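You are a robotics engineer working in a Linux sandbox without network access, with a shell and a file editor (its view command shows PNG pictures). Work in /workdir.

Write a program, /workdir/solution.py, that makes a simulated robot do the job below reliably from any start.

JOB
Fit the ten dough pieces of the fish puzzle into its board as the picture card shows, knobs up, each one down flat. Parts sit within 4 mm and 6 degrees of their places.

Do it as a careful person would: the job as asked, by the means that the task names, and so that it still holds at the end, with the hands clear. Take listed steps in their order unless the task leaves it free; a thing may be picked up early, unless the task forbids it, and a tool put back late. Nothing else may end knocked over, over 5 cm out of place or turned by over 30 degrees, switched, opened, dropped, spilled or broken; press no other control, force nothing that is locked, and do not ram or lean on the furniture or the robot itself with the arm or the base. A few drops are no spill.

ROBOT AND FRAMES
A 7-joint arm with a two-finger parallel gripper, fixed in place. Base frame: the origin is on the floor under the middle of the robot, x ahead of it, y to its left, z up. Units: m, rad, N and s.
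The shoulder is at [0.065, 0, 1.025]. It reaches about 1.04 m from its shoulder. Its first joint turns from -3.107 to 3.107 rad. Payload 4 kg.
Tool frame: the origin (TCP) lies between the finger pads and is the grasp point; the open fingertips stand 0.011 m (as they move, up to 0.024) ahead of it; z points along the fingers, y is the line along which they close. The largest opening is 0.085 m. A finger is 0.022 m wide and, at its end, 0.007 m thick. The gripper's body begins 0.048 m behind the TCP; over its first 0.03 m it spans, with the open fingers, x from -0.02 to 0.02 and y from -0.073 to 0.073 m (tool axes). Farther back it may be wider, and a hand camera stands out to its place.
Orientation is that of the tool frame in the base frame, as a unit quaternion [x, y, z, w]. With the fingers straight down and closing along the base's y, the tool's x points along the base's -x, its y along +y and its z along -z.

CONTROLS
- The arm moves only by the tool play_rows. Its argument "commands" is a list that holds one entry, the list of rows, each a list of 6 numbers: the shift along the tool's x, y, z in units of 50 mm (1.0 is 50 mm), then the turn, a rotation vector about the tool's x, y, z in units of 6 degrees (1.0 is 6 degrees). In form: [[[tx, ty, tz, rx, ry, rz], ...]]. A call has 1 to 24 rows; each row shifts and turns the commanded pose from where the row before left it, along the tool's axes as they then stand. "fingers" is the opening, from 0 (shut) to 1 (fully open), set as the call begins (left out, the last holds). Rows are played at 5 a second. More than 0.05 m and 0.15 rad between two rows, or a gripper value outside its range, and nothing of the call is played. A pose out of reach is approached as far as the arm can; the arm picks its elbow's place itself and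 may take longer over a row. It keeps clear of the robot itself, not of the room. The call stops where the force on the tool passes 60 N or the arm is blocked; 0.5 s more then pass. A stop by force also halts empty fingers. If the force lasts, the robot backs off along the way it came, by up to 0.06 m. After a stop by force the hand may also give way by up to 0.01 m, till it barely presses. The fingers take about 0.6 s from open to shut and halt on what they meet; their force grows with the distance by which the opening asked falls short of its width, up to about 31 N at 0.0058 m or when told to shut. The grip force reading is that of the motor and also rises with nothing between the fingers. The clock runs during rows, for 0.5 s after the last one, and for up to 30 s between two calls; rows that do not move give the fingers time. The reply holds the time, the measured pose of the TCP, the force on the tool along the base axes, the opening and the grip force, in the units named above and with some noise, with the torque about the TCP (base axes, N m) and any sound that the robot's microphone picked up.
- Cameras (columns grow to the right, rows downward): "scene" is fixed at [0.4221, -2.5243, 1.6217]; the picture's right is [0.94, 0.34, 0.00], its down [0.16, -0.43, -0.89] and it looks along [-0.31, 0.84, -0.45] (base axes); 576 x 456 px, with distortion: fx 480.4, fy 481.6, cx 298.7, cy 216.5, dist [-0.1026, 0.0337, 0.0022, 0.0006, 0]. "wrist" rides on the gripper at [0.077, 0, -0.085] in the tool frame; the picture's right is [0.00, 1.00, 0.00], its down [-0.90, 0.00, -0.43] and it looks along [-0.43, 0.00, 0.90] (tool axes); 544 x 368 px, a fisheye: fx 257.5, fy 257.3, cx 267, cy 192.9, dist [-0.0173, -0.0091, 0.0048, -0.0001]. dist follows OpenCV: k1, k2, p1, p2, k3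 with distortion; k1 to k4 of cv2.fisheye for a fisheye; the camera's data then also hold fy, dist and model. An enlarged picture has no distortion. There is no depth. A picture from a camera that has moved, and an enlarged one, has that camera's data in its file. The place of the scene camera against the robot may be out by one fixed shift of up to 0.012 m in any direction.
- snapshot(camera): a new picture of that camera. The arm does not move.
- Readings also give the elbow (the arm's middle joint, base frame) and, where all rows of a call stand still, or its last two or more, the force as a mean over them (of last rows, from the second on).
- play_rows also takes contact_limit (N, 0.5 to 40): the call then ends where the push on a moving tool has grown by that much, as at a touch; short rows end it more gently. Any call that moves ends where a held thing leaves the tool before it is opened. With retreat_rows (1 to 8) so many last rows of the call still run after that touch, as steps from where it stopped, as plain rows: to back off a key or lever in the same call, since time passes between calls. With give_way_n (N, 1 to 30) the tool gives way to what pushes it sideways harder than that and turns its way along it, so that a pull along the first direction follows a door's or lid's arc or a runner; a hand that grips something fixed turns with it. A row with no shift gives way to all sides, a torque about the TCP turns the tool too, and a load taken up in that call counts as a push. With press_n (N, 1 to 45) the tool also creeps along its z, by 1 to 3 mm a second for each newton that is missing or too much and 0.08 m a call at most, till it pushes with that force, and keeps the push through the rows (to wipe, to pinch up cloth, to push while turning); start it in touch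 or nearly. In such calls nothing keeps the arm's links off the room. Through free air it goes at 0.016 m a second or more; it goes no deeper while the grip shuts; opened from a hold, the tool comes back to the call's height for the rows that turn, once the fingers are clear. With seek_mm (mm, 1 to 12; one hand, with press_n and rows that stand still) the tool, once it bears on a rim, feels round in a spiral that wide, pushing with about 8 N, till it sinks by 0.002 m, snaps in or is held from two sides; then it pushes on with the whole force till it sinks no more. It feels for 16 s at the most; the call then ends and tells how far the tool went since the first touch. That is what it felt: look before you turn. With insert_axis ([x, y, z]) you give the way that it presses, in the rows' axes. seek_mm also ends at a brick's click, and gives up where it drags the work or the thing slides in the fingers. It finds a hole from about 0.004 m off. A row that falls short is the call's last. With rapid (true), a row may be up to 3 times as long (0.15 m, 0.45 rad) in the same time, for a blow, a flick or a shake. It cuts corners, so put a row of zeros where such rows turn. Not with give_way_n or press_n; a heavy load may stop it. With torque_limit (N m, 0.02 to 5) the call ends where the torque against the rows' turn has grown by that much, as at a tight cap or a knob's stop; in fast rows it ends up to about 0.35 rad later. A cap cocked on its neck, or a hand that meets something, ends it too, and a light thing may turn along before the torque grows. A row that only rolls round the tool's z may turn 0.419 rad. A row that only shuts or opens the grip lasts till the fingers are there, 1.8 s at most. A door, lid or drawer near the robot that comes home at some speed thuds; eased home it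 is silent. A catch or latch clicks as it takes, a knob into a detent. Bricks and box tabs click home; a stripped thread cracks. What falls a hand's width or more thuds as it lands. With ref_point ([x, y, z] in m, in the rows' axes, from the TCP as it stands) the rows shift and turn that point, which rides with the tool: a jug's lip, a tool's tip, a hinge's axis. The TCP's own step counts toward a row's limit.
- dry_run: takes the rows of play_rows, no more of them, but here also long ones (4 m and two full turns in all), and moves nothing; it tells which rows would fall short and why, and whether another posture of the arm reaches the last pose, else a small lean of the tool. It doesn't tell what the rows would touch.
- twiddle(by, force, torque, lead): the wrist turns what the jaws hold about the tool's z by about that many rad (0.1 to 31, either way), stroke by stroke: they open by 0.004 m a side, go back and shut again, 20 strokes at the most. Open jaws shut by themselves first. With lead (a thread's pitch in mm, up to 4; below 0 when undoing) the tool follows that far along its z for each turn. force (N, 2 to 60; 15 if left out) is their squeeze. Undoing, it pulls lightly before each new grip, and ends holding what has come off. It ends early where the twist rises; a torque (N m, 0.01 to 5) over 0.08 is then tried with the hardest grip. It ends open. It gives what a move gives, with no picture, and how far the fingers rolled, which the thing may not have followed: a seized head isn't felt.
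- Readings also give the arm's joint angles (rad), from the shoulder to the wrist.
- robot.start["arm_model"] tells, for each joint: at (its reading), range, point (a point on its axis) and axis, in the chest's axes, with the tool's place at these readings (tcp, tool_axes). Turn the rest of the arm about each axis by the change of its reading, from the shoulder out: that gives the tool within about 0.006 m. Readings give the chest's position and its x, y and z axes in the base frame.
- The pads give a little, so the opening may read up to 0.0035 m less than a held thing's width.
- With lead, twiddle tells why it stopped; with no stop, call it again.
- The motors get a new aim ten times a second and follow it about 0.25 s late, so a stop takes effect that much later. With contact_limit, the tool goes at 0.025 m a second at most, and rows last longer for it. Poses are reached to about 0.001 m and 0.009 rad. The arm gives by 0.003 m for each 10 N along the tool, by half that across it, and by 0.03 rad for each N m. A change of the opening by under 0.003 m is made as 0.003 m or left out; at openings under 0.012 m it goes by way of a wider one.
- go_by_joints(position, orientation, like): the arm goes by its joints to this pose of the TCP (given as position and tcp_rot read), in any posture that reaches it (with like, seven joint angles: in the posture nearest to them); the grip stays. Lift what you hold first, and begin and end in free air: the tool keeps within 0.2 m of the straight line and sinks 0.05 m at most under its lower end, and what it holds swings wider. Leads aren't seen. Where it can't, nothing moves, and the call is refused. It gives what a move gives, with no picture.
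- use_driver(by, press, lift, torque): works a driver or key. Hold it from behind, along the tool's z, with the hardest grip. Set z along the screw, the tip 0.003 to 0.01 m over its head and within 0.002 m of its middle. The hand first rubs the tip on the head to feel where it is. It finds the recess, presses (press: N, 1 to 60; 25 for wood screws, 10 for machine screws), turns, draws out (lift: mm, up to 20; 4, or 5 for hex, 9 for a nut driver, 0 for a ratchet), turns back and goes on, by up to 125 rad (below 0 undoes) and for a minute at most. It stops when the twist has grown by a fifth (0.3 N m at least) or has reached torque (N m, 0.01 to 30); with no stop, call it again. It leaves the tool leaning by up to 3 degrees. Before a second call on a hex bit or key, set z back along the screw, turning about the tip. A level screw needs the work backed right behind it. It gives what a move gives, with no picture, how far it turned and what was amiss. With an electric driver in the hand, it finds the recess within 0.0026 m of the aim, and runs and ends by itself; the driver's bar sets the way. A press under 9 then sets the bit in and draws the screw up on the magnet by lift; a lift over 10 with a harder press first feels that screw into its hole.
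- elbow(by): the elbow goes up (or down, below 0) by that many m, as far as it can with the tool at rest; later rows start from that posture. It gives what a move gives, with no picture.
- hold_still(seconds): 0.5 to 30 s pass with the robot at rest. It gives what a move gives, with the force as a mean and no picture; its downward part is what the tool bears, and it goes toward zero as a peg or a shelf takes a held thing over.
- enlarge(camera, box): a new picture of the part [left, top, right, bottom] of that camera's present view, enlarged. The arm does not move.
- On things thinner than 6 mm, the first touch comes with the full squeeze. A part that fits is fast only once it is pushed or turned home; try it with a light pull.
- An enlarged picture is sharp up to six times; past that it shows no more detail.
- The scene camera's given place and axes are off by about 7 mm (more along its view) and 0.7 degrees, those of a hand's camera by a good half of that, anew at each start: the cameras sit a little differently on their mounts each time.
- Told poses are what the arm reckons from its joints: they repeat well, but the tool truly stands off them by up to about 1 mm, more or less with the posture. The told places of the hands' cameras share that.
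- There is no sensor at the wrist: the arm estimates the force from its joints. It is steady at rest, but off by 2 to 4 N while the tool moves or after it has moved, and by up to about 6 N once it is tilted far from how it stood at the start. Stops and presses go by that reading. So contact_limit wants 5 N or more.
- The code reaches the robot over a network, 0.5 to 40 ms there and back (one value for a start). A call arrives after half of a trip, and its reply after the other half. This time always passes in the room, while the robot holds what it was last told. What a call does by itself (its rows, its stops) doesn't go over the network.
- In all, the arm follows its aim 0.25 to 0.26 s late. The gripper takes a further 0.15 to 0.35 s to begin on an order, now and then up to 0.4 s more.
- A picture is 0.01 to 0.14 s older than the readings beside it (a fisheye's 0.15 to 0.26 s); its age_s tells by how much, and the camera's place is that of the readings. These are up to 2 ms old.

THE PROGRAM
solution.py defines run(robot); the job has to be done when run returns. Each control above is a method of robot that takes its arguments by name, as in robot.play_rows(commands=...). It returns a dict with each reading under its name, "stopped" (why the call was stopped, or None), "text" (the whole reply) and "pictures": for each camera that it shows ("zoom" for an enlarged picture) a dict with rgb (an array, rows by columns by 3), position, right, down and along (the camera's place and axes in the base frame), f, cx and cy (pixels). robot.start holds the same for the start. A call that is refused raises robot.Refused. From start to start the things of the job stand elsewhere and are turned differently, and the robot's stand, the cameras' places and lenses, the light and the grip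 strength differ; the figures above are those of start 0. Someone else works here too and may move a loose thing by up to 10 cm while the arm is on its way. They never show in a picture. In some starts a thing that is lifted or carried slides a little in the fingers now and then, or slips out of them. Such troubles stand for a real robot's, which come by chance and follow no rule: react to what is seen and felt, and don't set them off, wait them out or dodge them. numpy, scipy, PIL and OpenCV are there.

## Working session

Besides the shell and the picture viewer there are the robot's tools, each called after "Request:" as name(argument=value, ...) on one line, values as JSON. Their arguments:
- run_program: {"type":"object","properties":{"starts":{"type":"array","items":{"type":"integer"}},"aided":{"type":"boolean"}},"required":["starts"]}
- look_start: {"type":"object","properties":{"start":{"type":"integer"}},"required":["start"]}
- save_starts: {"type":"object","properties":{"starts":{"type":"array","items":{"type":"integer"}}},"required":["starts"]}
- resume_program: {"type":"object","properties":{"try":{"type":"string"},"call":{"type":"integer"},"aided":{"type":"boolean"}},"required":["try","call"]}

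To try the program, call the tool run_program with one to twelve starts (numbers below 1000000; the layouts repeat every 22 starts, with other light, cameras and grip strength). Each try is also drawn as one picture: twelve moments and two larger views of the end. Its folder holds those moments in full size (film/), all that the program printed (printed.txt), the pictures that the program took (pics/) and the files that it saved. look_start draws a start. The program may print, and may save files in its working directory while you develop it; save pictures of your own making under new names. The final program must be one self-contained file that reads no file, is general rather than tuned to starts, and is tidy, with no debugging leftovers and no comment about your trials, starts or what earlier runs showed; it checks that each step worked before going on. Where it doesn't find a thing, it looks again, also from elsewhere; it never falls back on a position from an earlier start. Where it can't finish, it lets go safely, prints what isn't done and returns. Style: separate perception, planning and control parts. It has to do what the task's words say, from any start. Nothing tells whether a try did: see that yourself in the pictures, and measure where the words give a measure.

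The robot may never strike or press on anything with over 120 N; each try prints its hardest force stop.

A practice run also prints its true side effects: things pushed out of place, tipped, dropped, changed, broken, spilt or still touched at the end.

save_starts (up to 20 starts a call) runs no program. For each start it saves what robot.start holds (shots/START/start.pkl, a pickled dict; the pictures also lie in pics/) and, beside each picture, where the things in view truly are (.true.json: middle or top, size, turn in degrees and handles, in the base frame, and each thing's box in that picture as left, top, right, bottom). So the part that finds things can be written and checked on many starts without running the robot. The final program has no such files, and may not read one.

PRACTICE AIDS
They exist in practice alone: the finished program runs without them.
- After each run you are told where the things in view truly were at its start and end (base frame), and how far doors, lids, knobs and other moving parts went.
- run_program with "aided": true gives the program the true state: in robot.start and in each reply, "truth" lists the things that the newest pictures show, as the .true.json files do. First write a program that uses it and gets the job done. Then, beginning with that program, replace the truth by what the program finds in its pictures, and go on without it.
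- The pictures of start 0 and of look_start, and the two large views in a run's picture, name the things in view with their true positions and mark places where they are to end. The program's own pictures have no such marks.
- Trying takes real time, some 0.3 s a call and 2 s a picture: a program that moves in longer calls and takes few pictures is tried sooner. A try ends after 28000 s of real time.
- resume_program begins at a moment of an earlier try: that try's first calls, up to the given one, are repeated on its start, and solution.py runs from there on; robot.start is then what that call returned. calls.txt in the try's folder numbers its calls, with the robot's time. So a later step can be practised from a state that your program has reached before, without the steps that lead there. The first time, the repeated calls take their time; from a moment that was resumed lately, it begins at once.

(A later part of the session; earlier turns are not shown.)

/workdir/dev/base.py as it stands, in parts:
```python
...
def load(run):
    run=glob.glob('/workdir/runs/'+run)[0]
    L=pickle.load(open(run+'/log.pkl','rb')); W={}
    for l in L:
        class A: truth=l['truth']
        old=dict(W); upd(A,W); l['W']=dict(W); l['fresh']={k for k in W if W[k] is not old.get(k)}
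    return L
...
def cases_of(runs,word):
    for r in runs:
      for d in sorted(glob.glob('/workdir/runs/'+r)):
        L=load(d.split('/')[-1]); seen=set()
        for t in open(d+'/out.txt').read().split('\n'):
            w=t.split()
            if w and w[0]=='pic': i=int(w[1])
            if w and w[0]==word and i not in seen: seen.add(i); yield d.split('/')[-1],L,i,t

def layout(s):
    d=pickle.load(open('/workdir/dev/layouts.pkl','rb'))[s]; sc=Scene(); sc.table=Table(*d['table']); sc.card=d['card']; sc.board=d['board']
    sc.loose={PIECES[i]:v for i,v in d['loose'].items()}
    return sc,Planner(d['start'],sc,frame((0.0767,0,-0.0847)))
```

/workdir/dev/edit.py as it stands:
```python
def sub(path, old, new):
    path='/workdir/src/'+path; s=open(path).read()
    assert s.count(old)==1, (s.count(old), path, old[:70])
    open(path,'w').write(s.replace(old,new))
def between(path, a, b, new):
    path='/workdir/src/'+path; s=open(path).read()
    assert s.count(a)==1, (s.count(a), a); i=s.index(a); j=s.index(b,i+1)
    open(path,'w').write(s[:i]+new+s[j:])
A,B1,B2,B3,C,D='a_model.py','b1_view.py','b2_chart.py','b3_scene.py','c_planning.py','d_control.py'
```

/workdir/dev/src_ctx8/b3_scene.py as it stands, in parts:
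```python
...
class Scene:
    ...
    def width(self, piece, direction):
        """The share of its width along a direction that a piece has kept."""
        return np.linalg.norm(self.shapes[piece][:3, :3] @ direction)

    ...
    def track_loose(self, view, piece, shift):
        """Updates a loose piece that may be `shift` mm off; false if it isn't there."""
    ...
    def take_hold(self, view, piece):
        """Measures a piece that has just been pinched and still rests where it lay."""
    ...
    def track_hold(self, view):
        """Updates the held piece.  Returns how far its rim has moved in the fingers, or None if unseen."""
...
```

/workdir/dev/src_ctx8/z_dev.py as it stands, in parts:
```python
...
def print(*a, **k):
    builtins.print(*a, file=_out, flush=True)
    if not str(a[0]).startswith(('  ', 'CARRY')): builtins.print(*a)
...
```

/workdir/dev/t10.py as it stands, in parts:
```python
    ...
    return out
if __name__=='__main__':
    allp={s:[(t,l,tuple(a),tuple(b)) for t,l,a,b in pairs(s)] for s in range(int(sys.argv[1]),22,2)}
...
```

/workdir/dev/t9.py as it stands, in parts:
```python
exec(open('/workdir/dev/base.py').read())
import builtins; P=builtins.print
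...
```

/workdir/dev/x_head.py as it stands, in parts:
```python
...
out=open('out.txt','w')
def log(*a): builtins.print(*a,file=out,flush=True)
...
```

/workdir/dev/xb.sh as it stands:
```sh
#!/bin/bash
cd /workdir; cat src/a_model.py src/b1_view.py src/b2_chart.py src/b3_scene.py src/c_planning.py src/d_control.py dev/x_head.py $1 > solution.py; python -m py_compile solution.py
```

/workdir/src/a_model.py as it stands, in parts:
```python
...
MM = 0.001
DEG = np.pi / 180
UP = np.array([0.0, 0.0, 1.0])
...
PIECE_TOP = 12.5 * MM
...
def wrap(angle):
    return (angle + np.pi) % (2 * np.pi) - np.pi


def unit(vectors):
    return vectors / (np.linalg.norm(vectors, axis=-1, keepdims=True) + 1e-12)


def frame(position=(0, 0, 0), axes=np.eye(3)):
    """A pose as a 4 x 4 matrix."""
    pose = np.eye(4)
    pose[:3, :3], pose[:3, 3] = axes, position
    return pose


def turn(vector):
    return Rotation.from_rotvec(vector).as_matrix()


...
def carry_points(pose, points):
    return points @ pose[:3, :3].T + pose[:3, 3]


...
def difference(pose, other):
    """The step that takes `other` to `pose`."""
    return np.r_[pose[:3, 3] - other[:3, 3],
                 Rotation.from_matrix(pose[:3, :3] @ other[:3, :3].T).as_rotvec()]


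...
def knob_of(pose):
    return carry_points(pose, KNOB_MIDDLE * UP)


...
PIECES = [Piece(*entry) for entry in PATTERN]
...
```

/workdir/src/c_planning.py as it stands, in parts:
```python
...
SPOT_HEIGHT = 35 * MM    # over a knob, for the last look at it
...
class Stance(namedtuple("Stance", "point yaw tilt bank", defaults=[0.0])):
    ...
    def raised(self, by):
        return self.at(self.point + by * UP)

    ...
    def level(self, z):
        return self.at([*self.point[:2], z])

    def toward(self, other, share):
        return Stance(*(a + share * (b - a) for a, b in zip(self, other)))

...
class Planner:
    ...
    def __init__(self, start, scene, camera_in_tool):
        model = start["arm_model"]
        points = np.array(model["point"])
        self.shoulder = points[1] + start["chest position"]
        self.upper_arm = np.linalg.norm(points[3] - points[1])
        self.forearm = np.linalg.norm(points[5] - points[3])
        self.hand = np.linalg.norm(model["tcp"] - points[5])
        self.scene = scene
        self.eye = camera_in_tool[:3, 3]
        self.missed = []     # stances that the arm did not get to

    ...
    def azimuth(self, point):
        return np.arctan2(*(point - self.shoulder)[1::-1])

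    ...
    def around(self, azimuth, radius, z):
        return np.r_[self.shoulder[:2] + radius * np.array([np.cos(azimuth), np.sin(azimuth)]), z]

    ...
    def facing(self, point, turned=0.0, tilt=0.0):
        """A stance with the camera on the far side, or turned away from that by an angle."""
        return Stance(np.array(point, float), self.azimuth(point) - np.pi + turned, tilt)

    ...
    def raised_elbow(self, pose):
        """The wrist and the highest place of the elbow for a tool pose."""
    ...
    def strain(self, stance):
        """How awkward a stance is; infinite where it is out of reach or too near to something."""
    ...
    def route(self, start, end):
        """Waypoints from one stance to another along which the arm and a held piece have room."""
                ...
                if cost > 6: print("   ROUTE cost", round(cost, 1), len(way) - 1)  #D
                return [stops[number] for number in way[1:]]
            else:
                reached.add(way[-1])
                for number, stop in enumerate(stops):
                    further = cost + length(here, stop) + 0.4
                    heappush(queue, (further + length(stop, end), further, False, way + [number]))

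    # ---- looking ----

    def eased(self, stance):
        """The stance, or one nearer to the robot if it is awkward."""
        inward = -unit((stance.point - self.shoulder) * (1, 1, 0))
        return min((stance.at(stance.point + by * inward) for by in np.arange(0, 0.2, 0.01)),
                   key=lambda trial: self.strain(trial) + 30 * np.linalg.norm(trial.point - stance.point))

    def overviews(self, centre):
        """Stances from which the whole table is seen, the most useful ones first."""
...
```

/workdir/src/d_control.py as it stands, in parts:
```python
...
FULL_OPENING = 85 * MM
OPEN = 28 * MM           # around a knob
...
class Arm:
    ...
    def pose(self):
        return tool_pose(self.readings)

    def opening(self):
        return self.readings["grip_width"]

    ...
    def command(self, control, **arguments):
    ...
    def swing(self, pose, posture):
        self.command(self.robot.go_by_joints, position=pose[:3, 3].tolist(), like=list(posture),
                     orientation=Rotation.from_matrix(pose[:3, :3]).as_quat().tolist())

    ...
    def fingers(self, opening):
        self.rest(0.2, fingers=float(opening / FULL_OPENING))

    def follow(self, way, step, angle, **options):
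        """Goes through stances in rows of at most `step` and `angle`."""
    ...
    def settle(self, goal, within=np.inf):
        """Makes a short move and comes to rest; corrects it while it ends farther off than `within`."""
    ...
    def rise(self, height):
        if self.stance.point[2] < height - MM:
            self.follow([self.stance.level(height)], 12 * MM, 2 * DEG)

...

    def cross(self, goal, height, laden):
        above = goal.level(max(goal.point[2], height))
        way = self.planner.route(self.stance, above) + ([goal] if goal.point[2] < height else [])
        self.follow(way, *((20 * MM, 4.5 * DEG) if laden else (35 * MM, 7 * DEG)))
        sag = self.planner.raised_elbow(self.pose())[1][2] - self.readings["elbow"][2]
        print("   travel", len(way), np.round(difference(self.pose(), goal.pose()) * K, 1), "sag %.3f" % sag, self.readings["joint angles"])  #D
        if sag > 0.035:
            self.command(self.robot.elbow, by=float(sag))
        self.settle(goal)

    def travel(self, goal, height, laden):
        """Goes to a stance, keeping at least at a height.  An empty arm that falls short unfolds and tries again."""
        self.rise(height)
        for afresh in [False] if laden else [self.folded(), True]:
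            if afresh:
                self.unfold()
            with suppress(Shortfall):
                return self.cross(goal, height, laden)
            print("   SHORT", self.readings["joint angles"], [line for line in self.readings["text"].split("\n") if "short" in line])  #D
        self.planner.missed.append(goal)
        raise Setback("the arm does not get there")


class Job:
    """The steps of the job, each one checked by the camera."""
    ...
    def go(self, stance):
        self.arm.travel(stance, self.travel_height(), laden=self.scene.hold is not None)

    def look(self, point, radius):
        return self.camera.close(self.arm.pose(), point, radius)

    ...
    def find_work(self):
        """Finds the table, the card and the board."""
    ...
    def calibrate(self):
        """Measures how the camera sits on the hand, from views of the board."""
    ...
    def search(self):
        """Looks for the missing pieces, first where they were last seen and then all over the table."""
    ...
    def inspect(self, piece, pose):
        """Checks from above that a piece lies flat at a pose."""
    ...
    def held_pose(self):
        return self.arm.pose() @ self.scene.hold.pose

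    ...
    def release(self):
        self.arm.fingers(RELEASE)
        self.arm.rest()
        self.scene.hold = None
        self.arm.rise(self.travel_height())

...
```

View /workdir/runs/063_start34/film.png

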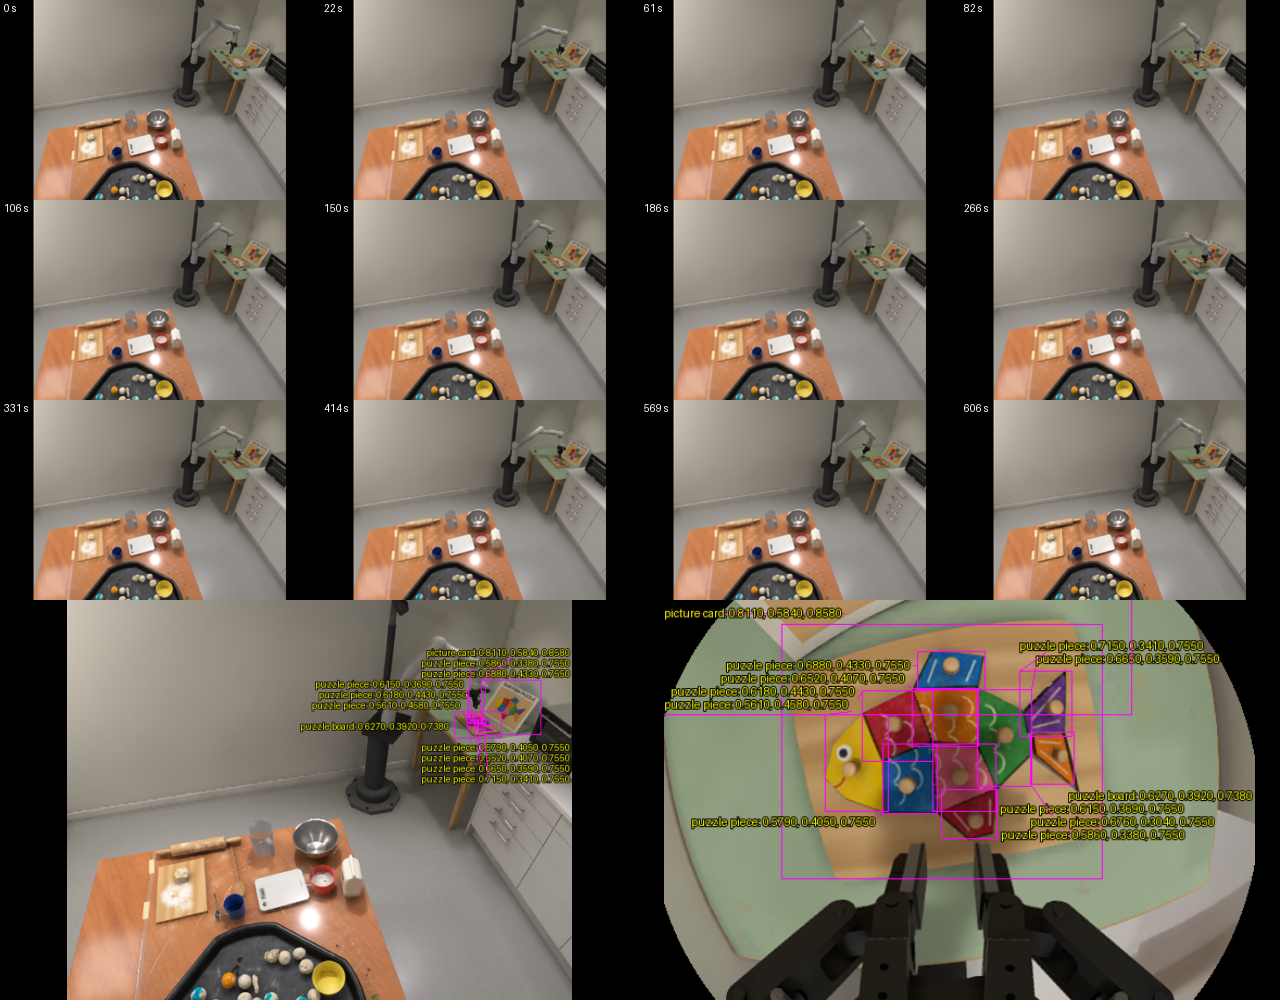

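```bash
cd /workdir; grep -n "^HAND" -B2 -A6 src/a_model.py; cat > dev/elb.py <<'E'
exec(open('/workdir/dev/base.py').read())
import re
LAY=pickle.load(open('dev/layouts.pkl','rb'))
def fkf(st):
    m=st['arm_model']
    def fk(q):
        T=np.eye(4); pts=[]
        for a,at,p,ax in zip(q,m['at'],m['point'],m['axis']):
            p=np.array(p); pts.append(carry_points(T,p)); T=T@frame(p,turn((a-at)*np.array(ax)))@frame(-p)
        return np.array(pts+[carry_points(T,np.array(m['tcp']))])+st['chest position']
    return fk
if __name__=='__main__':
  allm=[];offs=[]
  for d in sorted(glob.glob('runs/'+sys.argv[1])):
    s=int(d.split('start')[1]); sc,P=layout(s%22); fk=fkf(LAY[s%22]['start']); inv=np.linalg.inv(sc.table.pose)
    ms=[]
    for l in open(d+'/out.txt'):
        if l.startswith('   travel'):
            q=eval(l[l.rindex('['):]); X=fk(q); x=carry_points(inv,X)[:,0]
            n=unit(np.cross(UP,X[5]-X[1])); off=(X[3]-X[1])@n
            ms.append((x[3]+sc.table.half[0],x[5]+sc.table.half[0],sc.table.half[0]-x[3],off)); offs.append(off)
    ms=np.array(ms); print(d[5:],'shoulder %.2f'%(x[1]+sc.table.half[0]),'elbow left',np.sort(ms[:,0])[:3],'wrist',np.sort(ms[:,1])[:2],'right %.2f'%ms[:,2].min(),'off %.2f %.2f'%(ms[:,3].min(),ms[:,3].max()))
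  print(np.percentile(np.abs(offs),[25,50,75,90,99]))
E
python dev/elb.py '0[56][13]*'
```

```text
57-FINGER_HALF_WIDTH = 11 * MM
58-# Spheres (x, y, z, radius) in the tool frame that enclose the hand and the wrist.
59:HAND = np.array([
60-    (0, 0.045, -0.06, 0.026), (0, -0.045, -0.06, 0.026), (0, 0, -0.10, 0.047),
61-    (0, 0, -0.16, 0.047), (0, 0, -0.22, 0.047), (0, 0, -0.31, 0.065), (0.08, 0, -0.10, 0.03),
62-    (0.045, 0.02, -0.16, 0.035), (0.045, -0.02, -0.16, 0.035), (-0.035, 0, -0.12, 0.03)])
63-
64-
65-class Setback(Exception):
051_start22 shoulder 0.49 elbow left [0.3 0.3 0.3] wrist [0.17 0.2 ] right 0.06 off -0.18 0.14
051_start23 shoulder 0.47 elbow left [0.16 0.23 0.27] wrist [0.11 0.12] right 0.06 off -0.19 0.16
051_start24 shoulder 0.39 elbow left [0.1  0.18 0.19] wrist [0.1  0.11] right 0.17 off -0.15 0.14
051_start25 shoulder 0.50 elbow left [0.22 0.26 0.31] wrist [0.13 0.18] right 0.09 off -0.18 0.14
051_start26 shoulder 0.38 elbow left [0.11 0.14 0.14] wrist [0.08 0.1 ] right 0.10 off -0.21 0.15
051_start27 shoulder 0.47 elbow left [0.2  0.24 0.26] wrist [0.12 0.15] right 0.09 off -0.21 0.17
051_start28 shoulder 0.44 elbow left [0.2  0.2  0.21] wrist [0.1  0.13] right 0.13 off -0.19 0.19
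051_start29 shoulder 0.39 elbow left [0.19 0.23 0.25] wrist [0.15 0.18] right 0.18 off -0.13 0.14
051_start30 shoulder 0.37 elbow left [0.13 0.13 0.13] wrist [0.09 0.09] right 0.25 off -0.14 0.13
051_start31 shoulder 0.48 elbow left [0.24 0.27 0.28] wrist [0.15 0.19] right 0.11 off -0.17 0.15
051_start32 shoulder 0.39 elbow left [0.11 0.16 0.2 ] wrist [0.09 0.14] right 0.15 off -0.17 0.17Traceback (most recent call last):
  File "/workdir/dev/elb.py", line 22, in <module>
    ms=np.array(ms); print(d[5:],'shoulder %.2f'%(x[1]+sc.table.half[0]),'elbow left',np.sort(ms[:,0])[:3],'wrist',np.sort(ms[:,1])[:2],'right %.2f'%ms[:,2].min(),'off %.2f %.2f'%(ms[:,3].min(),ms[:,3].max()))
                                                                                              ~~^^^^^
IndexError: too many indices for array: array is 1-dimensional, but 2 were indexed
```

```bash
cd /workdir; python dev/elb.py '063*'
```

```text
063_start33 shoulder 0.38 elbow left [0.1  0.2  0.22] wrist [0.09 0.18] right 0.16 off -0.14 0.17
063_start34 shoulder 0.32 elbow left [0.04 0.04 0.17] wrist [0.11 0.11] right 0.22 off -0.17 0.18
063_start35 shoulder 0.38 elbow left [0.07 0.17 0.18] wrist [0.11 0.12] right 0.19 off -0.18 0.17
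063_start36 shoulder 0.50 elbow left [0.25 0.27 0.28] wrist [0.12 0.19] right 0.13 off -0.21 0.18
063_start37 shoulder 0.43 elbow left [0.26 0.27 0.28] wrist [0.1  0.16] right 0.16 off -0.13 0.10
063_start38 shoulder 0.36 elbow left [0.15 0.18 0.21] wrist [0.09 0.18] right 0.18 off -0.15 0.16
063_start39 shoulder 0.48 elbow left [0.24 0.24 0.28] wrist [0.15 0.15] right 0.18 off -0.15 0.17
063_start40 shoulder 0.37 elbow left [0.17 0.17 0.2 ] wrist [0.1  0.11] right 0.18 off -0.18 0.19
063_start41 shoulder 0.38 elbow left [0.13 0.16 0.19] wrist [0.08 0.08] right 0.21 off -0.11 0.15
063_start42 shoulder 0.33 elbow left [0.17 0.21 0.23] wrist [0.11 0.18] right 0.20 off -0.13 0.19
063_start43 shoulder 0.39 elbow left [0.21 0.21 0.29] wrist [0.1  0.22] right 0.17 off -0.18 0.13
063_start45 shoulder 0.47 elbow left [0.16 0.19 0.22] wrist [0.1  0.13] right 0.10 off -0.18 0.20
[0.02 0.05 0.09 0.11 0.18]
```

```bash
cd /workdir; cat > dev/e34.py <<'E'

def run(robot):
    import builtins
    job=Job(robot); arm,P=job.arm,job.planner
    def off():
        w,e=P.raised_elbow(arm.pose()); n=unit(np.cross(UP,w-P.shoulder)); E=np.array(arm.readings['elbow'])
        return (E-e)@n, e[2]-E[2]
    for r,tilt in ((0.42,8),(0.6,24),(0.8,32)):
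        s0=P.facing(P.around(40*DEG,r,0.92),-60*DEG if r<0.7 else -100*DEG+180*DEG,tilt*DEG if r<0.7 else -20*DEG)
        if r>0.7: s0=P.facing(P.around(20*DEG,0.75,0.92),-40*DEG,tilt*DEG)
        arm.swing(s0.pose(),(40*DEG,0.5,0,1.3,0,1.4,0)); arm.stance=s0
        line=[]
        for by in (30,50,-70,-30,40):
            a=off()
            try: arm.follow([arm.stance._replace(yaw=arm.stance.yaw+by*DEG)],35*MM,7*DEG)
            except Setback: line.append('short'); continue
            b=off(); t=arm.readings['t']; p=arm.pose()
            arm.command(robot.elbow,by=0.2); c=off()
            line.append('%d: %.0f>%.0f(sag %.0f)>%.0f %.1fs %.1fmm'%(by,a[0]*1e3,b[0]*1e3,b[1]*1e3,c[0]*1e3,arm.readings['t']-t,1e3*np.linalg.norm(arm.pose()[:3,3]-p[:3,3])))
        builtins.print(r,' | '.join(line))
    builtins.print(arm.readings['text'][-300:])
E
bash dev/xb.sh dev/e34.py
```

```text
(no output)
```

Request:
run_program(starts=[5], aided=true)

```text
start 5: the program ran to its end; ended at 60 s after 33 calls; force stops 0; side effects: none; picture: runs/064_start5/film.png
truly, at the start (base frame, m): puzzle board middle [0.409, 0.431, 0.738], turned -39.0 degrees; puzzle piece middle [0.687, 0.291, 0.747], turned 32.0 degrees; puzzle piece middle [0.256, 0.311, 0.747], turned -154.0 degrees; puzzle piece middle [0.618, 0.132, 0.747], turned 147.0 degrees; puzzle piece middle [0.221, 0.674, 0.747], turned 41.0 degrees; puzzle piece middle [0.466, 0.073, 0.747], turned -111.0 degrees; puzzle piece middle [0.233, 0.548, 0.747], turned -53.0 degrees; puzzle piece middle [0.522, 0.187, 0.747], turned -25.0 degrees; puzzle piece middle [0.164, 0.42, 0.747], turned -148.0 degrees; puzzle piece middle [0.34, 0.227, 0.747], turned -60.0 degrees; puzzle piece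 middle [0.035, 0.512, 0.747], turned -44.0 degrees
truly, at the end (base frame, m): puzzle board middle [0.409, 0.431, 0.738], turned -39.0 degrees; puzzle piece middle [0.687, 0.291, 0.747], turned 32.0 degrees; puzzle piece middle [0.256, 0.311, 0.747], turned -154.0 degrees; puzzle piece middle [0.618, 0.132, 0.747], turned 147.0 degrees; puzzle piece middle [0.221, 0.674, 0.747], turned 41.0 degrees; puzzle piece middle [0.466, 0.073, 0.747], turned -111.0 degrees; puzzle piece middle [0.233, 0.548, 0.747], turned -53.0 degrees; puzzle piece middle [0.522, 0.187, 0.747], turned -25.0 degrees; puzzle piece middle [0.164, 0.42, 0.747], turned -148.0 degrees; puzzle piece middle [0.34, 0.227, 0.747], turned -60.0 degrees; puzzle piece middle [0.035, 0.512, 0.747], turned -44.0 degrees; picture card middle [0.621, 0.604, 0.858], turned -40.0 degrees; mini oven door middle [0.911, -0.095, 1.053], turned to -0.0 degrees (shut 0.0, open 88.0); top drawer middle [0.988, -0.102, 0.787], slid to 0.0 (shut 0.0, open 0.475)
truly, parts that move: mini oven door turns from 0 (shut) to 88 (open) degrees: -0 at the start, -0 to -0 on the way, -0 at the end; top drawer slides from 0 (shut) to 475 (open) mm: 0 at the start, 0 to 0 on the way, 0 at the end
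0.42 30: 69>46(sag 3)>46 0.8s 0.3mm | 50: 46>18(sag 1)>18 0.8s 0.7mm | -70: 18>58(sag 5)>58 0.8s 0.3mm | -30: 58>83(sag 11)>59 1.2s 0.2mm | 40: 59>33(sag 2)>32 0.8s 0.3mm
0.6 30: 152>116(sag 26)>23 2.1s 0.5mm | 50: 23>-63(sag 9)>-33 1.2s 1.0mm | -70: -33>77(sag 12)>56 1.2s 0.2mm | -30: 56>74(sag 13)>54 1.0s 0.7mm | 40: 54>26(sag 1)>27 0.9s 0.6mm
0.8 30: 84>45(sag 6)>44 0.9s 0.9mm | 50: 44>-43(sag 9)>-4 1.4s 0.5mm | -70: -4>109(sag 35)>53 1.8s 0.5mm | -30: 53>50(sag 14)>37 1.2s 1.7mm | 40: 37>16(sag 3)>15 0.8s 0.2mm
-0.19, 0.15]
grip_width: 0.0851
grip_force: 0.1
joint angles: [0.503, 0.805, 0.129, 1.155, 0.22, 0.679, -0.571]
elbow: [0.329, 0.141, 1.316]
out of reach, approached as far as the arm can: row 1
chest position: [0.0001, -0.0001, 1.0248]
chest axes: [[1.0, 0.0, 0.0], [0.0, 1.0, 0.0], [0.0, 0.0, 1.0]]
```

```bash
cd /workdir; cat dev/e30.py | head -50; grep -h -i "stop" runs/05[2-6]*/out.txt | head -24 | cut -c1-260
```

```text
SEQS=((10.8,),(10.8,11.7),(10.8,11.7,12.6),(10.8,12.4),(10.4,11.5))
def run(robot):
    J=Job(robot); A=J.arm; pl=J.planner; S=J.scene; rng=np.random.default_rng(int(robot.start['pictures']['wrist']['rgb'].sum()))
    J.find_work(); J.calibrate(); J.search()
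    f=lambda mm: float(mm*MM/FULL_OPENING)
    for i,p in enumerate(PIECES):
        dents=0
        for turned,m in zip((0,-25,25,-50,50,-75,75,10,-10,35),np.r_[rng.permutation(len(SEQS)),rng.permutation(len(SEQS))]):
            if p not in S.loose: break
            pose=S.loose[p]; a=pl.facing(knob_of(pose),turned*DEG,16*DEG)
            if not pl.strain(a)<8: continue
            try:
                J.go(a.raised(SPOT_HEIGHT)); A.fingers(OPEN)
                if not S.track_loose(J.look(pose[:3,3]+PIECE_TOP*UP,0.07),p,3): break
                pose=S.loose[p]; a=a.at(knob_of(pose)); A.settle(a,0.6*MM); line=S.pinched[p]=A.pose()[:3,1]@pose[:3,:3]; w0=S.width(p,line)
            except Setback: continue
            ev=0; rs=[]
            try:
                for k,x in enumerate(SEQS[m]): A.play([[0,0,0,0,0,0.01*(-1)**k]],fingers=f(x)); rs.append(A.readings)
                A.rest(3.6)
            except Setback: ev=1
            e=A.readings
            for _ in range(3):
                try: J.release(); J.inspect(p,pose); break
                except Setback: pass
            w=S.width(p,line)
            log(i,m,ev,'%.3f %.3f'%(w0,w),e['grip_width'],e['grip_force'],*['%.1f/%.1f'%(r['grip_width']*1e3,r['grip_force']) for r in rs])
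            if w<0.96: break
snapshot 0.57 ['stopped', 'text', 'taken', 'pictures'] None taken
enlarge 0.41 ['stopped', 'text', '2.49 times; it has an f, cx and cy of its own', 'pictures'] None 2.49 times; it has an f, cx and cy of its own
dry_run 0.05 ['stopped', 'text', 'every row is in reach', 'pictures'] None every row is in reach
elbow 0.23 ['stopped', 'text', 't', 'position', 'tcp_rot', 'force', 'torque', 'grip_width', 'grip_force', 'joint angles', 'elbow', 'chest position', 'chest axes', 'pictures'] 1.4 t: 1.4
hold_still 0.18 ['stopped', 'text', 't', 'position', 'tcp_rot', 'force', 'mean force', 'torque', 'grip_width', 'grip_force', 'joint angles', 'elbow', 'chest position', 'chest axes', 'pictures'] 2.4 t: 2.4
10 6 0.0112 10.3 3.8 0.0109 1.4 stopped in row 1: the held thing left the tool; the commanded pose is now the measured one
```

```bash
cd /workdir; cat > /tmp/ed.py <<'E'
exec(open('dev/edit.py').read())
between(D,'''    def cross(self, goal, height, laden):''','''    def travel(self''','''    def cross(self, goal, height, laden):
        """Follows the planned way to a stance, and puts the elbow up again whenever it has swung aside."""
        pace = (20 * MM, 4.5 * DEG) if laden else (35 * MM, 7 * DEG)
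        way = self.planner.route(self.stance, goal.level(max(goal.point[2], height)))
        for stop in self.planner.stages(self.stance, way):
            self.follow([stop], *pace)
            print("   travel", len(way), np.round(difference(self.pose(), stop.pose()) * K, 1), self.readings["joint angles"])  #D
            if np.linalg.norm(self.planner.raised_elbow(self.pose())[1] - self.readings["elbow"]) > 0.06:
                self.command(self.robot.elbow, by=0.2)
        if goal.point[2] < height:
            self.follow([goal], *pace)
        self.settle(goal)

''')
sub(C,'''    # ---- looking ----
''','''    def stages(self, start, way):
        """More waypoints on a way, so that the hand never turns far against the arm: that swings the elbow out."""
        for first, second in zip([start] + way, way):
            twist = second.yaw - first.yaw - wrap(self.azimuth(second.point) - self.azimuth(first.point))
            count = int(abs(twist) / (35 * DEG)) + 1
            yield from (first.toward(second, share) for share in np.arange(1, count + 1) / count)

    # ---- looking ----
''')
E
python /tmp/ed.py
cat > dev/e35.py <<'E'
def run(robot):
    J=Job(robot); A=J.arm; pl=J.planner; S=J.scene
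    J.find_work(); J.calibrate(); J.search()
    f=lambda mm: float(mm*MM/FULL_OPENING)
    def rest(sec,**k):
        A.readings=r=robot.play_rows(commands=[[[0]*6]*round(5*sec)],**k)
        return '%s%.1f/%.1f'%('STOP%s:'%r['stopped'].split('row ')[1].split(':')[0] if r['stopped'] else '',r['grip_width']*1e3,r['grip_force'])
    for i,p in enumerate(PIECES):
        for turned in (0,-25,25,-50,50,-75,75,10)[:6]:
            if p not in S.loose: break
            pose=S.loose[p]; a=pl.facing(knob_of(pose),turned*DEG,16*DEG)
            if not pl.strain(a)<8: continue
            try:
                J.go(a.raised(SPOT_HEIGHT)); A.fingers(OPEN)
                if not S.track_loose(J.look(pose[:3,3]+PIECE_TOP*UP,0.07),p,3): break
                pose=S.loose[p]; a=a.at(knob_of(pose)); A.settle(a,0.6*MM); line=S.pinched[p]=A.pose()[:3,1]@pose[:3,:3]; w0=S.width(p,line)
            except Setback: continue
            ask=10.8*min(w0+0.03,1)
            rs=[rest(0.2,fingers=f(ask)),rest(3.0)]
            if 'STOP' in ''.join(rs): rs+=[rest(0.4) for _ in range(3)]+[rest(3.0),rest(3.0)]
            for _ in range(3):
                try: J.release(); J.inspect(p,pose); break
                except Setback: pass
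            w=S.width(p,line)
            log(i,turned,'%.2f %.2f ask %.1f'%(w0,w,ask),*rs)
            if w<0.8: break
E
bash dev/xb.sh dev/e35.py
```

```text
(no output)
```

Request:
run_program(starts=[34,35,38], aided=true)

```text
start 34: the program ran to its end; ended at 1155 s after 1053 calls; force stops 0; side effects: none; picture: runs/065_start34/film.png
truly, at the start (base frame, m): puzzle board middle [0.627, 0.392, 0.738], turned -44.0 degrees; puzzle piece middle [0.864, 0.272, 0.747], turned -149.0 degrees; puzzle piece middle [0.444, 0.261, 0.747], turned 114.0 degrees; puzzle piece middle [0.676, 0.067, 0.747], turned 102.0 degrees; puzzle piece middle [0.446, 0.607, 0.747], turned 106.0 degrees; puzzle piece middle [0.542, 0.208, 0.747], turned -107.0 degrees; puzzle piece middle [0.321, 0.541, 0.747], turned 40.0 degrees; puzzle piece middle [0.759, 0.224, 0.747], turned -174.0 degrees; puzzle piece middle [0.417, 0.487, 0.747], turned -102.0 degrees; puzzle piece middle [0.836, 0.143, 0.747], turned 67.0 degrees; puzzle piece middle [0.217, 0.514, 0.747], turned 94.0 degrees
truly, at the end (base frame, m): puzzle board middle [0.627, 0.392, 0.738], turned -44.0 degrees; puzzle piece middle [0.864, 0.272, 0.747], turned -149.0 degrees; puzzle piece middle [0.445, 0.262, 0.747], turned 115.0 degrees; puzzle piece middle [0.676, 0.068, 0.747], turned 101.0 degrees; puzzle piece middle [0.447, 0.608, 0.747], turned 106.0 degrees; puzzle piece middle [0.544, 0.209, 0.747], turned -106.0 degrees; puzzle piece middle [0.32, 0.54, 0.747], turned 39.0 degrees; puzzle piece middle [0.759, 0.226, 0.747], turned -173.0 degrees; puzzle piece middle [0.418, 0.488, 0.747], turned -101.0 degrees; puzzle piece middle [0.216, 0.514, 0.747], turned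 94.0 degrees
truly, parts that move: mini oven door turns from 0 (shut) to 88 (open) degrees: -0 at the start, -0 to -0 on the way, -0 at the end; top drawer slides from 0 (shut) to 475 (open) mm: 0 at the start, 0 to 0 on the way, 0 at the end

start 35: the program ran to its end; ended at 1139 s after 1064 calls; force stops 0; side effects: none; picture: runs/065_start35/film.png
truly, at the start (base frame, m): puzzle board middle [0.589, 0.47, 0.738], turned -43.0 degrees; puzzle piece middle [0.38, 0.405, 0.747], turned 163.0 degrees; puzzle piece middle [0.666, 0.132, 0.747], turned -113.0 degrees; puzzle piece middle [0.456, 0.729, 0.747], turned 34.0 degrees; puzzle piece middle [0.501, 0.223, 0.747], turned 132.0 degrees; puzzle piece middle [0.375, 0.627, 0.747], turned 48.0 degrees; puzzle piece middle [0.691, 0.28, 0.747], turned 115.0 degrees; puzzle piece middle [0.266, 0.473, 0.747], turned -94.0 degrees; puzzle piece middle [0.756, 0.208, 0.747], turned -29.0 degrees; puzzle piece middle [0.338, 0.536, 0.747], turned -178.0 degrees
truly, at the end (base frame, m): puzzle board middle [0.589, 0.47, 0.738], turned -43.0 degrees; puzzle piece middle [0.381, 0.405, 0.747], turned 162.0 degrees; puzzle piece middle [0.667, 0.133, 0.747], turned -113.0 degrees; puzzle piece middle [0.456, 0.729, 0.747], turned 34.0 degrees; puzzle piece middle [0.502, 0.222, 0.747], turned 133.0 degrees; puzzle piece middle [0.377, 0.627, 0.747], turned 47.0 degrees; puzzle piece middle [0.692, 0.28, 0.747], turned 115.0 degrees; puzzle piece middle [0.268, 0.472, 0.747], turned -94.0 degrees; puzzle piece middle [0.756, 0.209, 0.747], turned -28.0 degrees; puzzle piece middle [0.338, 0.536, 0.747], turned -178.0 degrees

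start 38: the program ran to its end; ended at 952 s after 840 calls; force stops 0; side effects: none; picture: runs/065_start38/film.png
truly, at the start (base frame, m): puzzle board middle [0.477, 0.336, 0.738], turned -45.0 degrees; puzzle piece middle [0.658, 0.16, 0.747], turned 162.0 degrees; puzzle piece middle [0.314, 0.149, 0.747], turned 138.0 degrees; puzzle piece middle [0.562, 0.08, 0.747], turned -21.0 degrees; puzzle piece middle [0.292, 0.258, 0.747], turned 93.0 degrees; puzzle piece middle [0.441, 0.099, 0.747], turned 69.0 degrees; puzzle piece middle [0.272, 0.493, 0.747], turned -102.0 degrees; puzzle piece middle [0.738, 0.304, 0.747], turned -90.0 degrees; puzzle piece middle [0.192, 0.327, 0.747], turned 31.0 degrees; puzzle piece middle [0.542, -0.022, 0.747], turned -60.0 degrees; puzzle piece middle [0.105, 0.427, 0.747], turned -54.0 degrees
truly, at the end (base frame, m): puzzle board middle [0.477, 0.336, 0.738], turned -45.0 degrees; puzzle piece middle [0.658, 0.16, 0.747], turned 162.0 degrees; puzzle piece middle [0.314, 0.149, 0.747], turned 138.0 degrees; puzzle piece middle [0.562, 0.08, 0.747], turned -21.0 degrees; puzzle piece middle [0.292, 0.258, 0.747], turned 94.0 degrees; puzzle piece middle [0.441, 0.099, 0.747], turned 68.0 degrees; puzzle piece middle [0.273, 0.493, 0.747], turned -103.0 degrees; puzzle piece middle [0.738, 0.305, 0.747], turned -87.0 degrees; puzzle piece middle [0.191, 0.328, 0.747], turned 30.0 degrees; puzzle piece middle [0.542, -0.022, 0.747], turned -58.0 degrees; puzzle piece middle [0.106, 0.428, 0.747], turned -54.0 degrees
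```

```bash
cd /workdir; for s in 34 35 38; do echo == $s $(wc -l < runs/065_start$s/out.txt); awk '{ if ($0 ~ /STOP/ || $4 < $3-0.025) print; else printf "[%s %s]", $1,$2}' runs/065_start$s/out.txt | cut -c1-330; done
```

```text
== 34 44
[1 -50][1 50][1 -75]2 0 1.00 0.92 ask 10.8 11.5/5.1 STOP6:12.0/3.5 11.5/2.3 11.5/2.1 11.5/2.1 11.5/2.1 11.5/2.0
[2 -25][2 25][2 -50][2 50][2 -75][3 0][3 -25][3 25][3 -50]3 50 1.00 0.93 ask 10.8 12.5/7.5 STOP8:12.8/3.2 STOP2:20.3/0.1 12.0/3.1 11.5/2.3 11.5/2.3 11.5/2.2
[3 -75][4 0][4 -25][4 25][4 -50][4 50]4 -75 1.00 0.82 ask 10.8 12.5/6.7 STOP10:11.2/1.4 10.9/1.2 10.9/1.1 10.9/1.1 10.9/1.0 10.9/0.9
[5 0][5 -25][5 25][5 -50][5 50][5 -75][6 0][6 -25][6 25][6 -50][6 50][7 0][7 -25][7 25][7 -50][7 50][7 -75][8 0]8 25 0.98 0.86 ask 10.8 12.5/7.0 STOP8:11.5/0.8 11.5/4.6 STOP2:20.8/0.1 11.2/2.5 11.2/2.0 11.2/2.2
[9 0][9 -25][9 25][9 50]
== 35 45
[1 -25][1 25][1 -50][1 50][1 -75][2 0][2 -25][2 25][2 -50][2 50][2 -75][4 -25][4 25][4 -50][4 50][4 -75][5 0][5 -25][5 25][5 -50][5 50][5 -75][6 0][6 -25][6 25][6 -50][6 50][6 -75][7 -25][7 25][7 -50][7 50][7 -75][8 0][8 -25][8 25][8 -50][8 50][8 -75][9 0][9 -25][9 25][9 -50][9 50][9 -75]
== 38 30
[0 0][0 -25][0 25]0 -50 1.00 0.90 ask 10.8 11.6/6.1 STOP4:12.0/1.7 11.6/2.2 11.6/1.4 11.6/1.5 11.6/1.4 11.6/1.5
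[0 50]0 -75 0.91 0.81 ask 10.2 STOP1:10.8/11.9 10.4/1.6 10.4/1.2 10.4/1.3 10.4/0.4 10.4/1.1 10.4/0.6
2 -25 1.00 0.91 ask 10.8 12.0/8.9 STOP6:12.0/4.6 11.6/2.6 11.6/2.1 11.6/2.1 11.2/1.9 11.2/2.3
[2 25]2 -50 0.93 0.76 ask 10.4 11.6/9.1 8.0/13.8
3 -50 1.00 0.96 ask 10.8 12.0/9.7 11.6/3.0
3 50 1.00 0.86 ask 10.8 10.8/20.6 STOP3:20.4/0.0 11.2/2.2 10.8/1.4 10.8/2.5 10.8/1.6 10.8/1.3
3 -75 0.92 0.92 ask 10.3 STOP1:11.6/5.9 10.8/2.8 10.8/3.3 10.8/2.6 10.8/3.5 10.8/3.2 10.8/3.2
[4 -50]4 50 1.00 0.91 ask 10.8 STOP1:11.6/3.1 11.2/2.2 11.2/2.5 11.2/2.0 11.2/2.0 11.2/2.4 11.2/2.3
[4 -75][5 0]5 -25 1.00 0.86 ask 10.8 12.4/9.0 STOP8:12.4/1.7 11.2/3.0 11.2/2.2 10.8/1.7 10.8/1.6 10.8/1.3
5 25 0.94 0.94 ask 10.5 STOP1:12.0/4.8 11.2/2.7 11.2/3.2 11.2/2.6 11.2/3.3 11.2/3.1 11.2/3.1
5 -50 0.89 0.79 ask 10.0 STOP1:19.6/0.1 10.0/1.2 10.0/1.3 10.0/1.3 10.0/0.9 10.0/1.1 10.0/1.3
6 0 1.00 0.74 ask 10.8 11.6/12.7 STOP3:20.8/0.2 11.2/22.1 STOP2:12.4/4.0 STOP2:10.8/0.3 10.8/0.0 10.8/0.0
7 -50 1.00 0.89 ask 10.8 12.0/9.3 STOP5:19.2/2.5 11.6/1.7 11.6/1.5 11.6/0.8 11.6/0.7 11.6/1.5
[7 50]7 -75 0.92 0.76 ask 10.2 STOP1:11.6/3.0 STOP7:10.4/0.1 10.8/0.2 10.8/0.7 10.8/0.8 10.8/0.3 10.8/0.9
[8 -25]8 25 1.00 0.82 ask 10.8 STOP1:10.8/0.3 10.8/0.8 10.8/1.4 10.8/0.9 10.8/0.6 10.8/0.7 10.8/1.2
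[8 -50][8 50][8 -75][9 -50]9 50 1.00 0.78 ask 10.8 10.0/18.8 8.4/11.6
```

```bash
cd /workdir; cat > dev/e36.py <<'E'
ASKS=(10.8,11.5,11.9,12.3)
def run(robot):
    J=Job(robot); A=J.arm; pl=J.planner; S=J.scene; rng=np.random.default_rng(int(robot.start['pictures']['wrist']['rgb'].sum()))
    J.find_work(); J.calibrate(); J.search()
    f=lambda mm: float(mm*MM/FULL_OPENING)
    def rest(sec,**k):
        A.readings=r=robot.play_rows(commands=[[[0]*6]*round(5*sec)],**k)
        return '%s%.1f/%.1f'%('STOP%s:'%r['stopped'].split('row ')[1].split(':')[0] if r['stopped'] else '',r['grip_width']*1e3,r['grip_force'])
    for i,p in enumerate(PIECES):
        order=[*rng.permutation([1,2,3]),*rng.permutation([1,2,3]),0,0]
        if rng.random()<0.3: order=[0]+order
        for turned,m in zip((0,-25,25,-50,50,-75,75,10,-10),order):
            if p not in S.loose: break
            pose=S.loose[p]; a=pl.facing(knob_of(pose),turned*DEG,16*DEG)
            if not pl.strain(a)<8: continue
            try:
                J.go(a.raised(SPOT_HEIGHT)); A.fingers(OPEN)
                if not S.track_loose(J.look(pose[:3,3]+PIECE_TOP*UP,0.07),p,3): break
                pose=S.loose[p]; a=a.at(knob_of(pose)); A.settle(a,0.6*MM); line=S.pinched[p]=A.pose()[:3,1]@pose[:3,:3]; w0=S.width(p,line)
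            except Setback: continue
            rs=[rest(0.2,fingers=f(ASKS[m])),rest(3.6)]; lift='-'
            if 'STOP' not in ''.join(rs):
                try:
                    if S.take_hold(J.look(pose[:3,3]+PIECE_TOP*UP,0.065),p):
                        A.rise(a.point[2]+0.02); up=A.stance
                        A.follow([up._replace(yaw=up.yaw+0.3).at(up.point+(0.03,0,0.02)),up],20*MM,4.5*DEG); A.rest(3)
                        mv=S.track_hold(J.look(J.held_pose()[:3,3],0.075)); lift='lost' if mv is None else '%.1f'%(mv*1e3)
                        rs.append('%.1f/%.1f'%(A.opening()*1e3,A.readings['grip_force'])); A.settle(a)
                except Setback: lift='fell'
            for _ in range(3):
                try: J.release(); J.inspect(p,pose); break
                except Setback: pass
            w=S.width(p,line)
            log(i,ASKS[m],'%.2f %.2f'%(w0,w),lift,*rs)
            if w<0.96: break
E
bash dev/xb.sh dev/e36.py; cat > dev/ev4.py <<'E'
import glob,sys,numpy as np,collections
for d in sorted(glob.glob('runs/'+sys.argv[1])):
    G=collections.defaultdict(list)
    for l in open(d+'/out.txt'):
        w=l.split(); G[w[1]].append(w)
    print(d)
    for k in sorted(G):
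        g=G[k]; ev=[w for w in g if 'STOP' in ' '.join(w) or float(w[3])<float(w[2])-0.035]; ok=[w for w in g if w not in ev]
        rd=lambda w,j:[float(x) for x in w[j].split('/')]
        print(' ',k,'events %d/%d'%(len(ev),len(g)),'first',np.round(np.mean([rd(w,5) for w in ok],0),1),'steady',np.round(np.mean([rd(w,6) for w in ok],0),1),' '.join(w[4] for w in ok))
E
```

```text
(no output)
```

Request:
run_program(starts=[38,30,31], aided=true)

```text
start 38: the program ran to its end; ended at 910 s after 828 calls; force stops 0; side effects: none; picture: runs/066_start38/film.png
truly, at the start (base frame, m): puzzle board middle [0.477, 0.336, 0.738], turned -45.0 degrees; puzzle piece middle [0.658, 0.16, 0.747], turned 162.0 degrees; puzzle piece middle [0.314, 0.149, 0.747], turned 138.0 degrees; puzzle piece middle [0.562, 0.08, 0.747], turned -21.0 degrees; puzzle piece middle [0.292, 0.258, 0.747], turned 93.0 degrees; puzzle piece middle [0.441, 0.099, 0.747], turned 69.0 degrees; puzzle piece middle [0.272, 0.493, 0.747], turned -102.0 degrees; puzzle piece middle [0.738, 0.304, 0.747], turned -90.0 degrees; puzzle piece middle [0.192, 0.327, 0.747], turned 31.0 degrees; puzzle piece middle [0.542, -0.022, 0.747], turned -60.0 degrees; puzzle piece middle [0.105, 0.427, 0.747], turned -54.0 degrees
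truly, at the end (base frame, m): puzzle board middle [0.477, 0.336, 0.738], turned -45.0 degrees; puzzle piece middle [0.657, 0.16, 0.747], turned 161.0 degrees; puzzle piece middle [0.314, 0.149, 0.747], turned 138.0 degrees; puzzle piece middle [0.561, 0.08, 0.747], turned -21.0 degrees; puzzle piece middle [0.292, 0.258, 0.747], turned 92.0 degrees; puzzle piece middle [0.44, 0.098, 0.747], turned 70.0 degrees; puzzle piece middle [0.272, 0.493, 0.747], turned -100.0 degrees; puzzle piece middle [0.763, 0.306, 0.747], turned -74.0 degrees; puzzle piece middle [0.192, 0.328, 0.747], turned 31.0 degrees; puzzle piece middle [0.541, -0.023, 0.747], turned -59.0 degrees; puzzle piece middle [0.105, 0.428, 0.747], turned -54.0 degrees

start 30: the program ran to its end; ended at 855 s after 765 calls; force stops 0; side effects: none; picture: runs/066_start30/film.png
truly, at the start (base frame, m): puzzle board middle [0.504, 0.394, 0.738], turned -48.0 degrees; puzzle piece middle [0.769, 0.308, 0.747], turned -122.0 degrees; puzzle piece middle [0.347, 0.291, 0.747], turned -165.0 degrees; puzzle piece middle [0.665, 0.04, 0.747], turned 44.0 degrees; puzzle piece middle [0.434, 0.704, 0.747], turned 154.0 degrees; puzzle piece middle [0.408, 0.183, 0.747], turned 102.0 degrees; puzzle piece middle [0.225, 0.508, 0.747], turned -62.0 degrees; puzzle piece middle [0.492, 0.118, 0.747], turned 171.0 degrees; puzzle piece middle [0.239, 0.349, 0.747], turned -14.0 degrees; puzzle piece middle [0.692, 0.226, 0.747], turned 180.0 degrees; puzzle piece middle [0.347, 0.556, 0.747], turned -110.0 degrees
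truly, at the end (base frame, m): puzzle board middle [0.504, 0.394, 0.738], turned -48.0 degrees; puzzle piece middle [0.347, 0.291, 0.747], turned -165.0 degrees; puzzle piece middle [0.666, 0.04, 0.747], turned 45.0 degrees; puzzle piece middle [0.434, 0.704, 0.747], turned 154.0 degrees; puzzle piece middle [0.408, 0.183, 0.747], turned 102.0 degrees; puzzle piece middle [0.224, 0.509, 0.747], turned -60.0 degrees; puzzle piece middle [0.492, 0.118, 0.747], turned 172.0 degrees; puzzle piece middle [0.24, 0.35, 0.747], turned -13.0 degrees; puzzle piece middle [0.692, 0.227, 0.747], turned -179.0 degrees; puzzle piece middle [0.347, 0.557, 0.747], turned -110.0 degrees
truly, parts that move: mini oven door turns from 0 (shut) to 88 (open) degrees: -0 at the start, -0 to -0 on the way, -0 at the end

start 31: the program ran to its end; ended at 1418 s after 1280 calls; force stops 0; side effects: none; picture: runs/066_start31/film.png
truly, at the start (base frame, m): puzzle board middle [0.407, 0.435, 0.738], turned -41.0 degrees; puzzle piece middle [0.655, 0.313, 0.747], turned -98.0 degrees; puzzle piece middle [0.145, 0.509, 0.747], turned -28.0 degrees; puzzle piece middle [0.467, 0.196, 0.747], turned -68.0 degrees; puzzle piece middle [0.299, 0.722, 0.747], turned -36.0 degrees; puzzle piece middle [0.34, 0.235, 0.747], turned -147.0 degrees; puzzle piece middle [0.093, 0.63, 0.747], turned 110.0 degrees; puzzle piece middle [0.48, 0.073, 0.747], turned 112.0 degrees; puzzle piece middle [0.135, 0.384, 0.747], turned -103.0 degrees; puzzle piece middle [0.559, 0.142, 0.747], turned 32.0 degrees; puzzle piece middle [0.087, 0.453, 0.747], turned 44.0 degrees; picture card middle [0.595, 0.619, 0.858], turned -40.0 degrees
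truly, at the end (base frame, m): puzzle board middle [0.407, 0.435, 0.738], turned -41.0 degrees; puzzle piece middle [0.145, 0.509, 0.747], turned -27.0 degrees; puzzle piece middle [0.469, 0.196, 0.747], turned -69.0 degrees; puzzle piece middle [0.32, 0.723, 0.747], turned -24.0 degrees; puzzle piece middle [0.341, 0.237, 0.747], turned -149.0 degrees; puzzle piece middle [0.093, 0.63, 0.747], turned 110.0 degrees; puzzle piece middle [0.48, 0.075, 0.747], turned 110.0 degrees; puzzle piece middle [0.162, 0.381, 0.747], turned -89.0 degrees; puzzle piece middle [0.559, 0.144, 0.747], turned 34.0 degrees; puzzle piece middle [0.093, 0.453, 0.747], turned 61.0 degrees
```

```bash
cd /workdir; python dev/ev4.py '066*' 2>&1 | cut -c1-220
```

```text
runs/066_start30
  10.8 events 2/7 first [12.4  6.2] steady [11.7  4.2] 0.2 fell 0.1 0.2 0.1
  11.5 events 0/3 first [12.4  4.4] steady [12.   3.2] 0.0 0.1 0.0
  11.9 events 1/6 first [13.1  3.7] steady [12.2  1.9] fell 0.0 0.0 0.1 0.0
  12.3 events 6/9 first [13.3  3.3] steady [12.7  1.4] fell 0.0 0.0
runs/066_start31
  10.8 events 4/5 first [12.2  7.1] steady [11.8  5.9] fell
  11.5 events 2/13 first [12.8  4.9] steady [12.4  3. ] 0.0 0.1 0.0 0.0 0.1 0.0 0.2 0.0 0.1 0.0 0.0
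  11.9 events 6/12 first [13.   4.1] steady [12.5  2.2] 0.0 0.1 0.5 0.1 0.0 0.1
  12.3 events 1/11 first [13.3  3.1] steady [12.9  1.7] 0.0 0.0 0.0 fell fell 0.1 0.2 0.0 0.2 fell
runs/066_start38
  10.8 events 2/4 first [12.2  8.4] steady [11.6  5.2] 0.1 0.2
  11.5 events 0/5 first [12.7  5.7] steady [12.   3.2] 0.0 0.1 0.0 0.1 0.0
  11.9 events 4/8 first [12.7  3.3] steady [12.4  2.5] 0.1 0.0 0.2 fell
  12.3 events 3/10 first [13.   3.4] steady [12.7  1.8] 0.0 0.1 0.2 0.2 0.0 0.0 0.0
```

```bash
cd /workdir; cat runs/066*/out.txt | awk '$0 ~ /STOP/ || $4 < $3-0.035' | sort -k2,2 | cut -c1-100
```

```text
3 10.8 1.00 0.87 - 11.9/9.5 STOP3:11.6/1.6
3 10.8 1.01 0.95 - 12.2/8.3 STOP4:12.9/6.6
4 10.8 1.00 0.91 - 12.5/8.4 STOP7:20.1/1.5
5 10.8 1.00 0.88 - STOP1:14.8/0.1 11.2/0.9
6 10.8 0.99 0.92 - 12.2/8.2 STOP6:12.5/5.6
6 10.8 0.99 0.95 0.1 11.2/2.6 11.6/3.5 11.6/2.5
7 10.8 0.99 0.95 - 12.2/10.4 STOP10:11.2/0.1
8 10.8 0.99 0.91 - STOP1:20.9/0.1 11.8/1.6
0 11.5 0.97 0.95 - STOP1:12.5/2.8 12.2/2.7
1 11.5 1.00 0.80 - 12.5/6.8 STOP7:11.8/0.0
0 11.9 1.00 0.96 - 12.5/16.6 STOP4:21.7/1.1
0 11.9 1.00 1.00 - STOP1:13.2/27.5 12.8/1.5
2 11.9 1.00 0.91 - STOP1:12.0/0.8 12.0/0.3
3 11.9 1.00 0.89 - STOP1:21.6/0.0 12.0/0.7
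4 11.9 1.00 1.00 - 12.9/7.3 STOP4:13.3/5.5
5 11.9 1.01 0.86 - STOP1:13.3/3.3 STOP6:19.8/2.4
6 11.9 1.00 0.99 - STOP1:13.3/4.8 12.5/2.0
7 11.9 1.00 0.99 - STOP1:22.0/0.2 12.5/2.7
8 11.9 1.00 0.89 - STOP1:13.3/2.9 STOP5:19.7/1.8
9 11.9 1.00 0.70 - STOP1:12.0/0.3 11.6/0.2
9 11.9 1.00 0.84 - 12.9/14.9 STOP4:11.8/0.1
0 12.3 0.99 0.99 - STOP1:13.3/2.3 12.9/1.4
0 12.3 1.00 0.88 - STOP1:12.8/0.1 12.8/0.0
1 12.3 1.00 0.92 - 11.9/25.1 STOP4:12.9/0.0
2 12.3 0.99 0.96 - 12.9/13.3 STOP3:15.6/2.7
4 12.3 1.00 0.95 - 13.3/13.9 STOP4:12.9/1.6
5 12.3 1.00 0.93 - STOP1:16.0/2.3 12.9/0.4
6 12.3 0.99 0.93 - STOP1:12.9/0.0 12.9/0.1
7 12.3 1.00 0.85 - 11.6/30.9 STOP3:12.0/0.1
8 12.3 0.99 0.83 - 10.4/26.8 STOP3:15.2/0.1
9 12.3 1.00 0.85 - 10.5/20.2 STOP3:15.6/0.0
```

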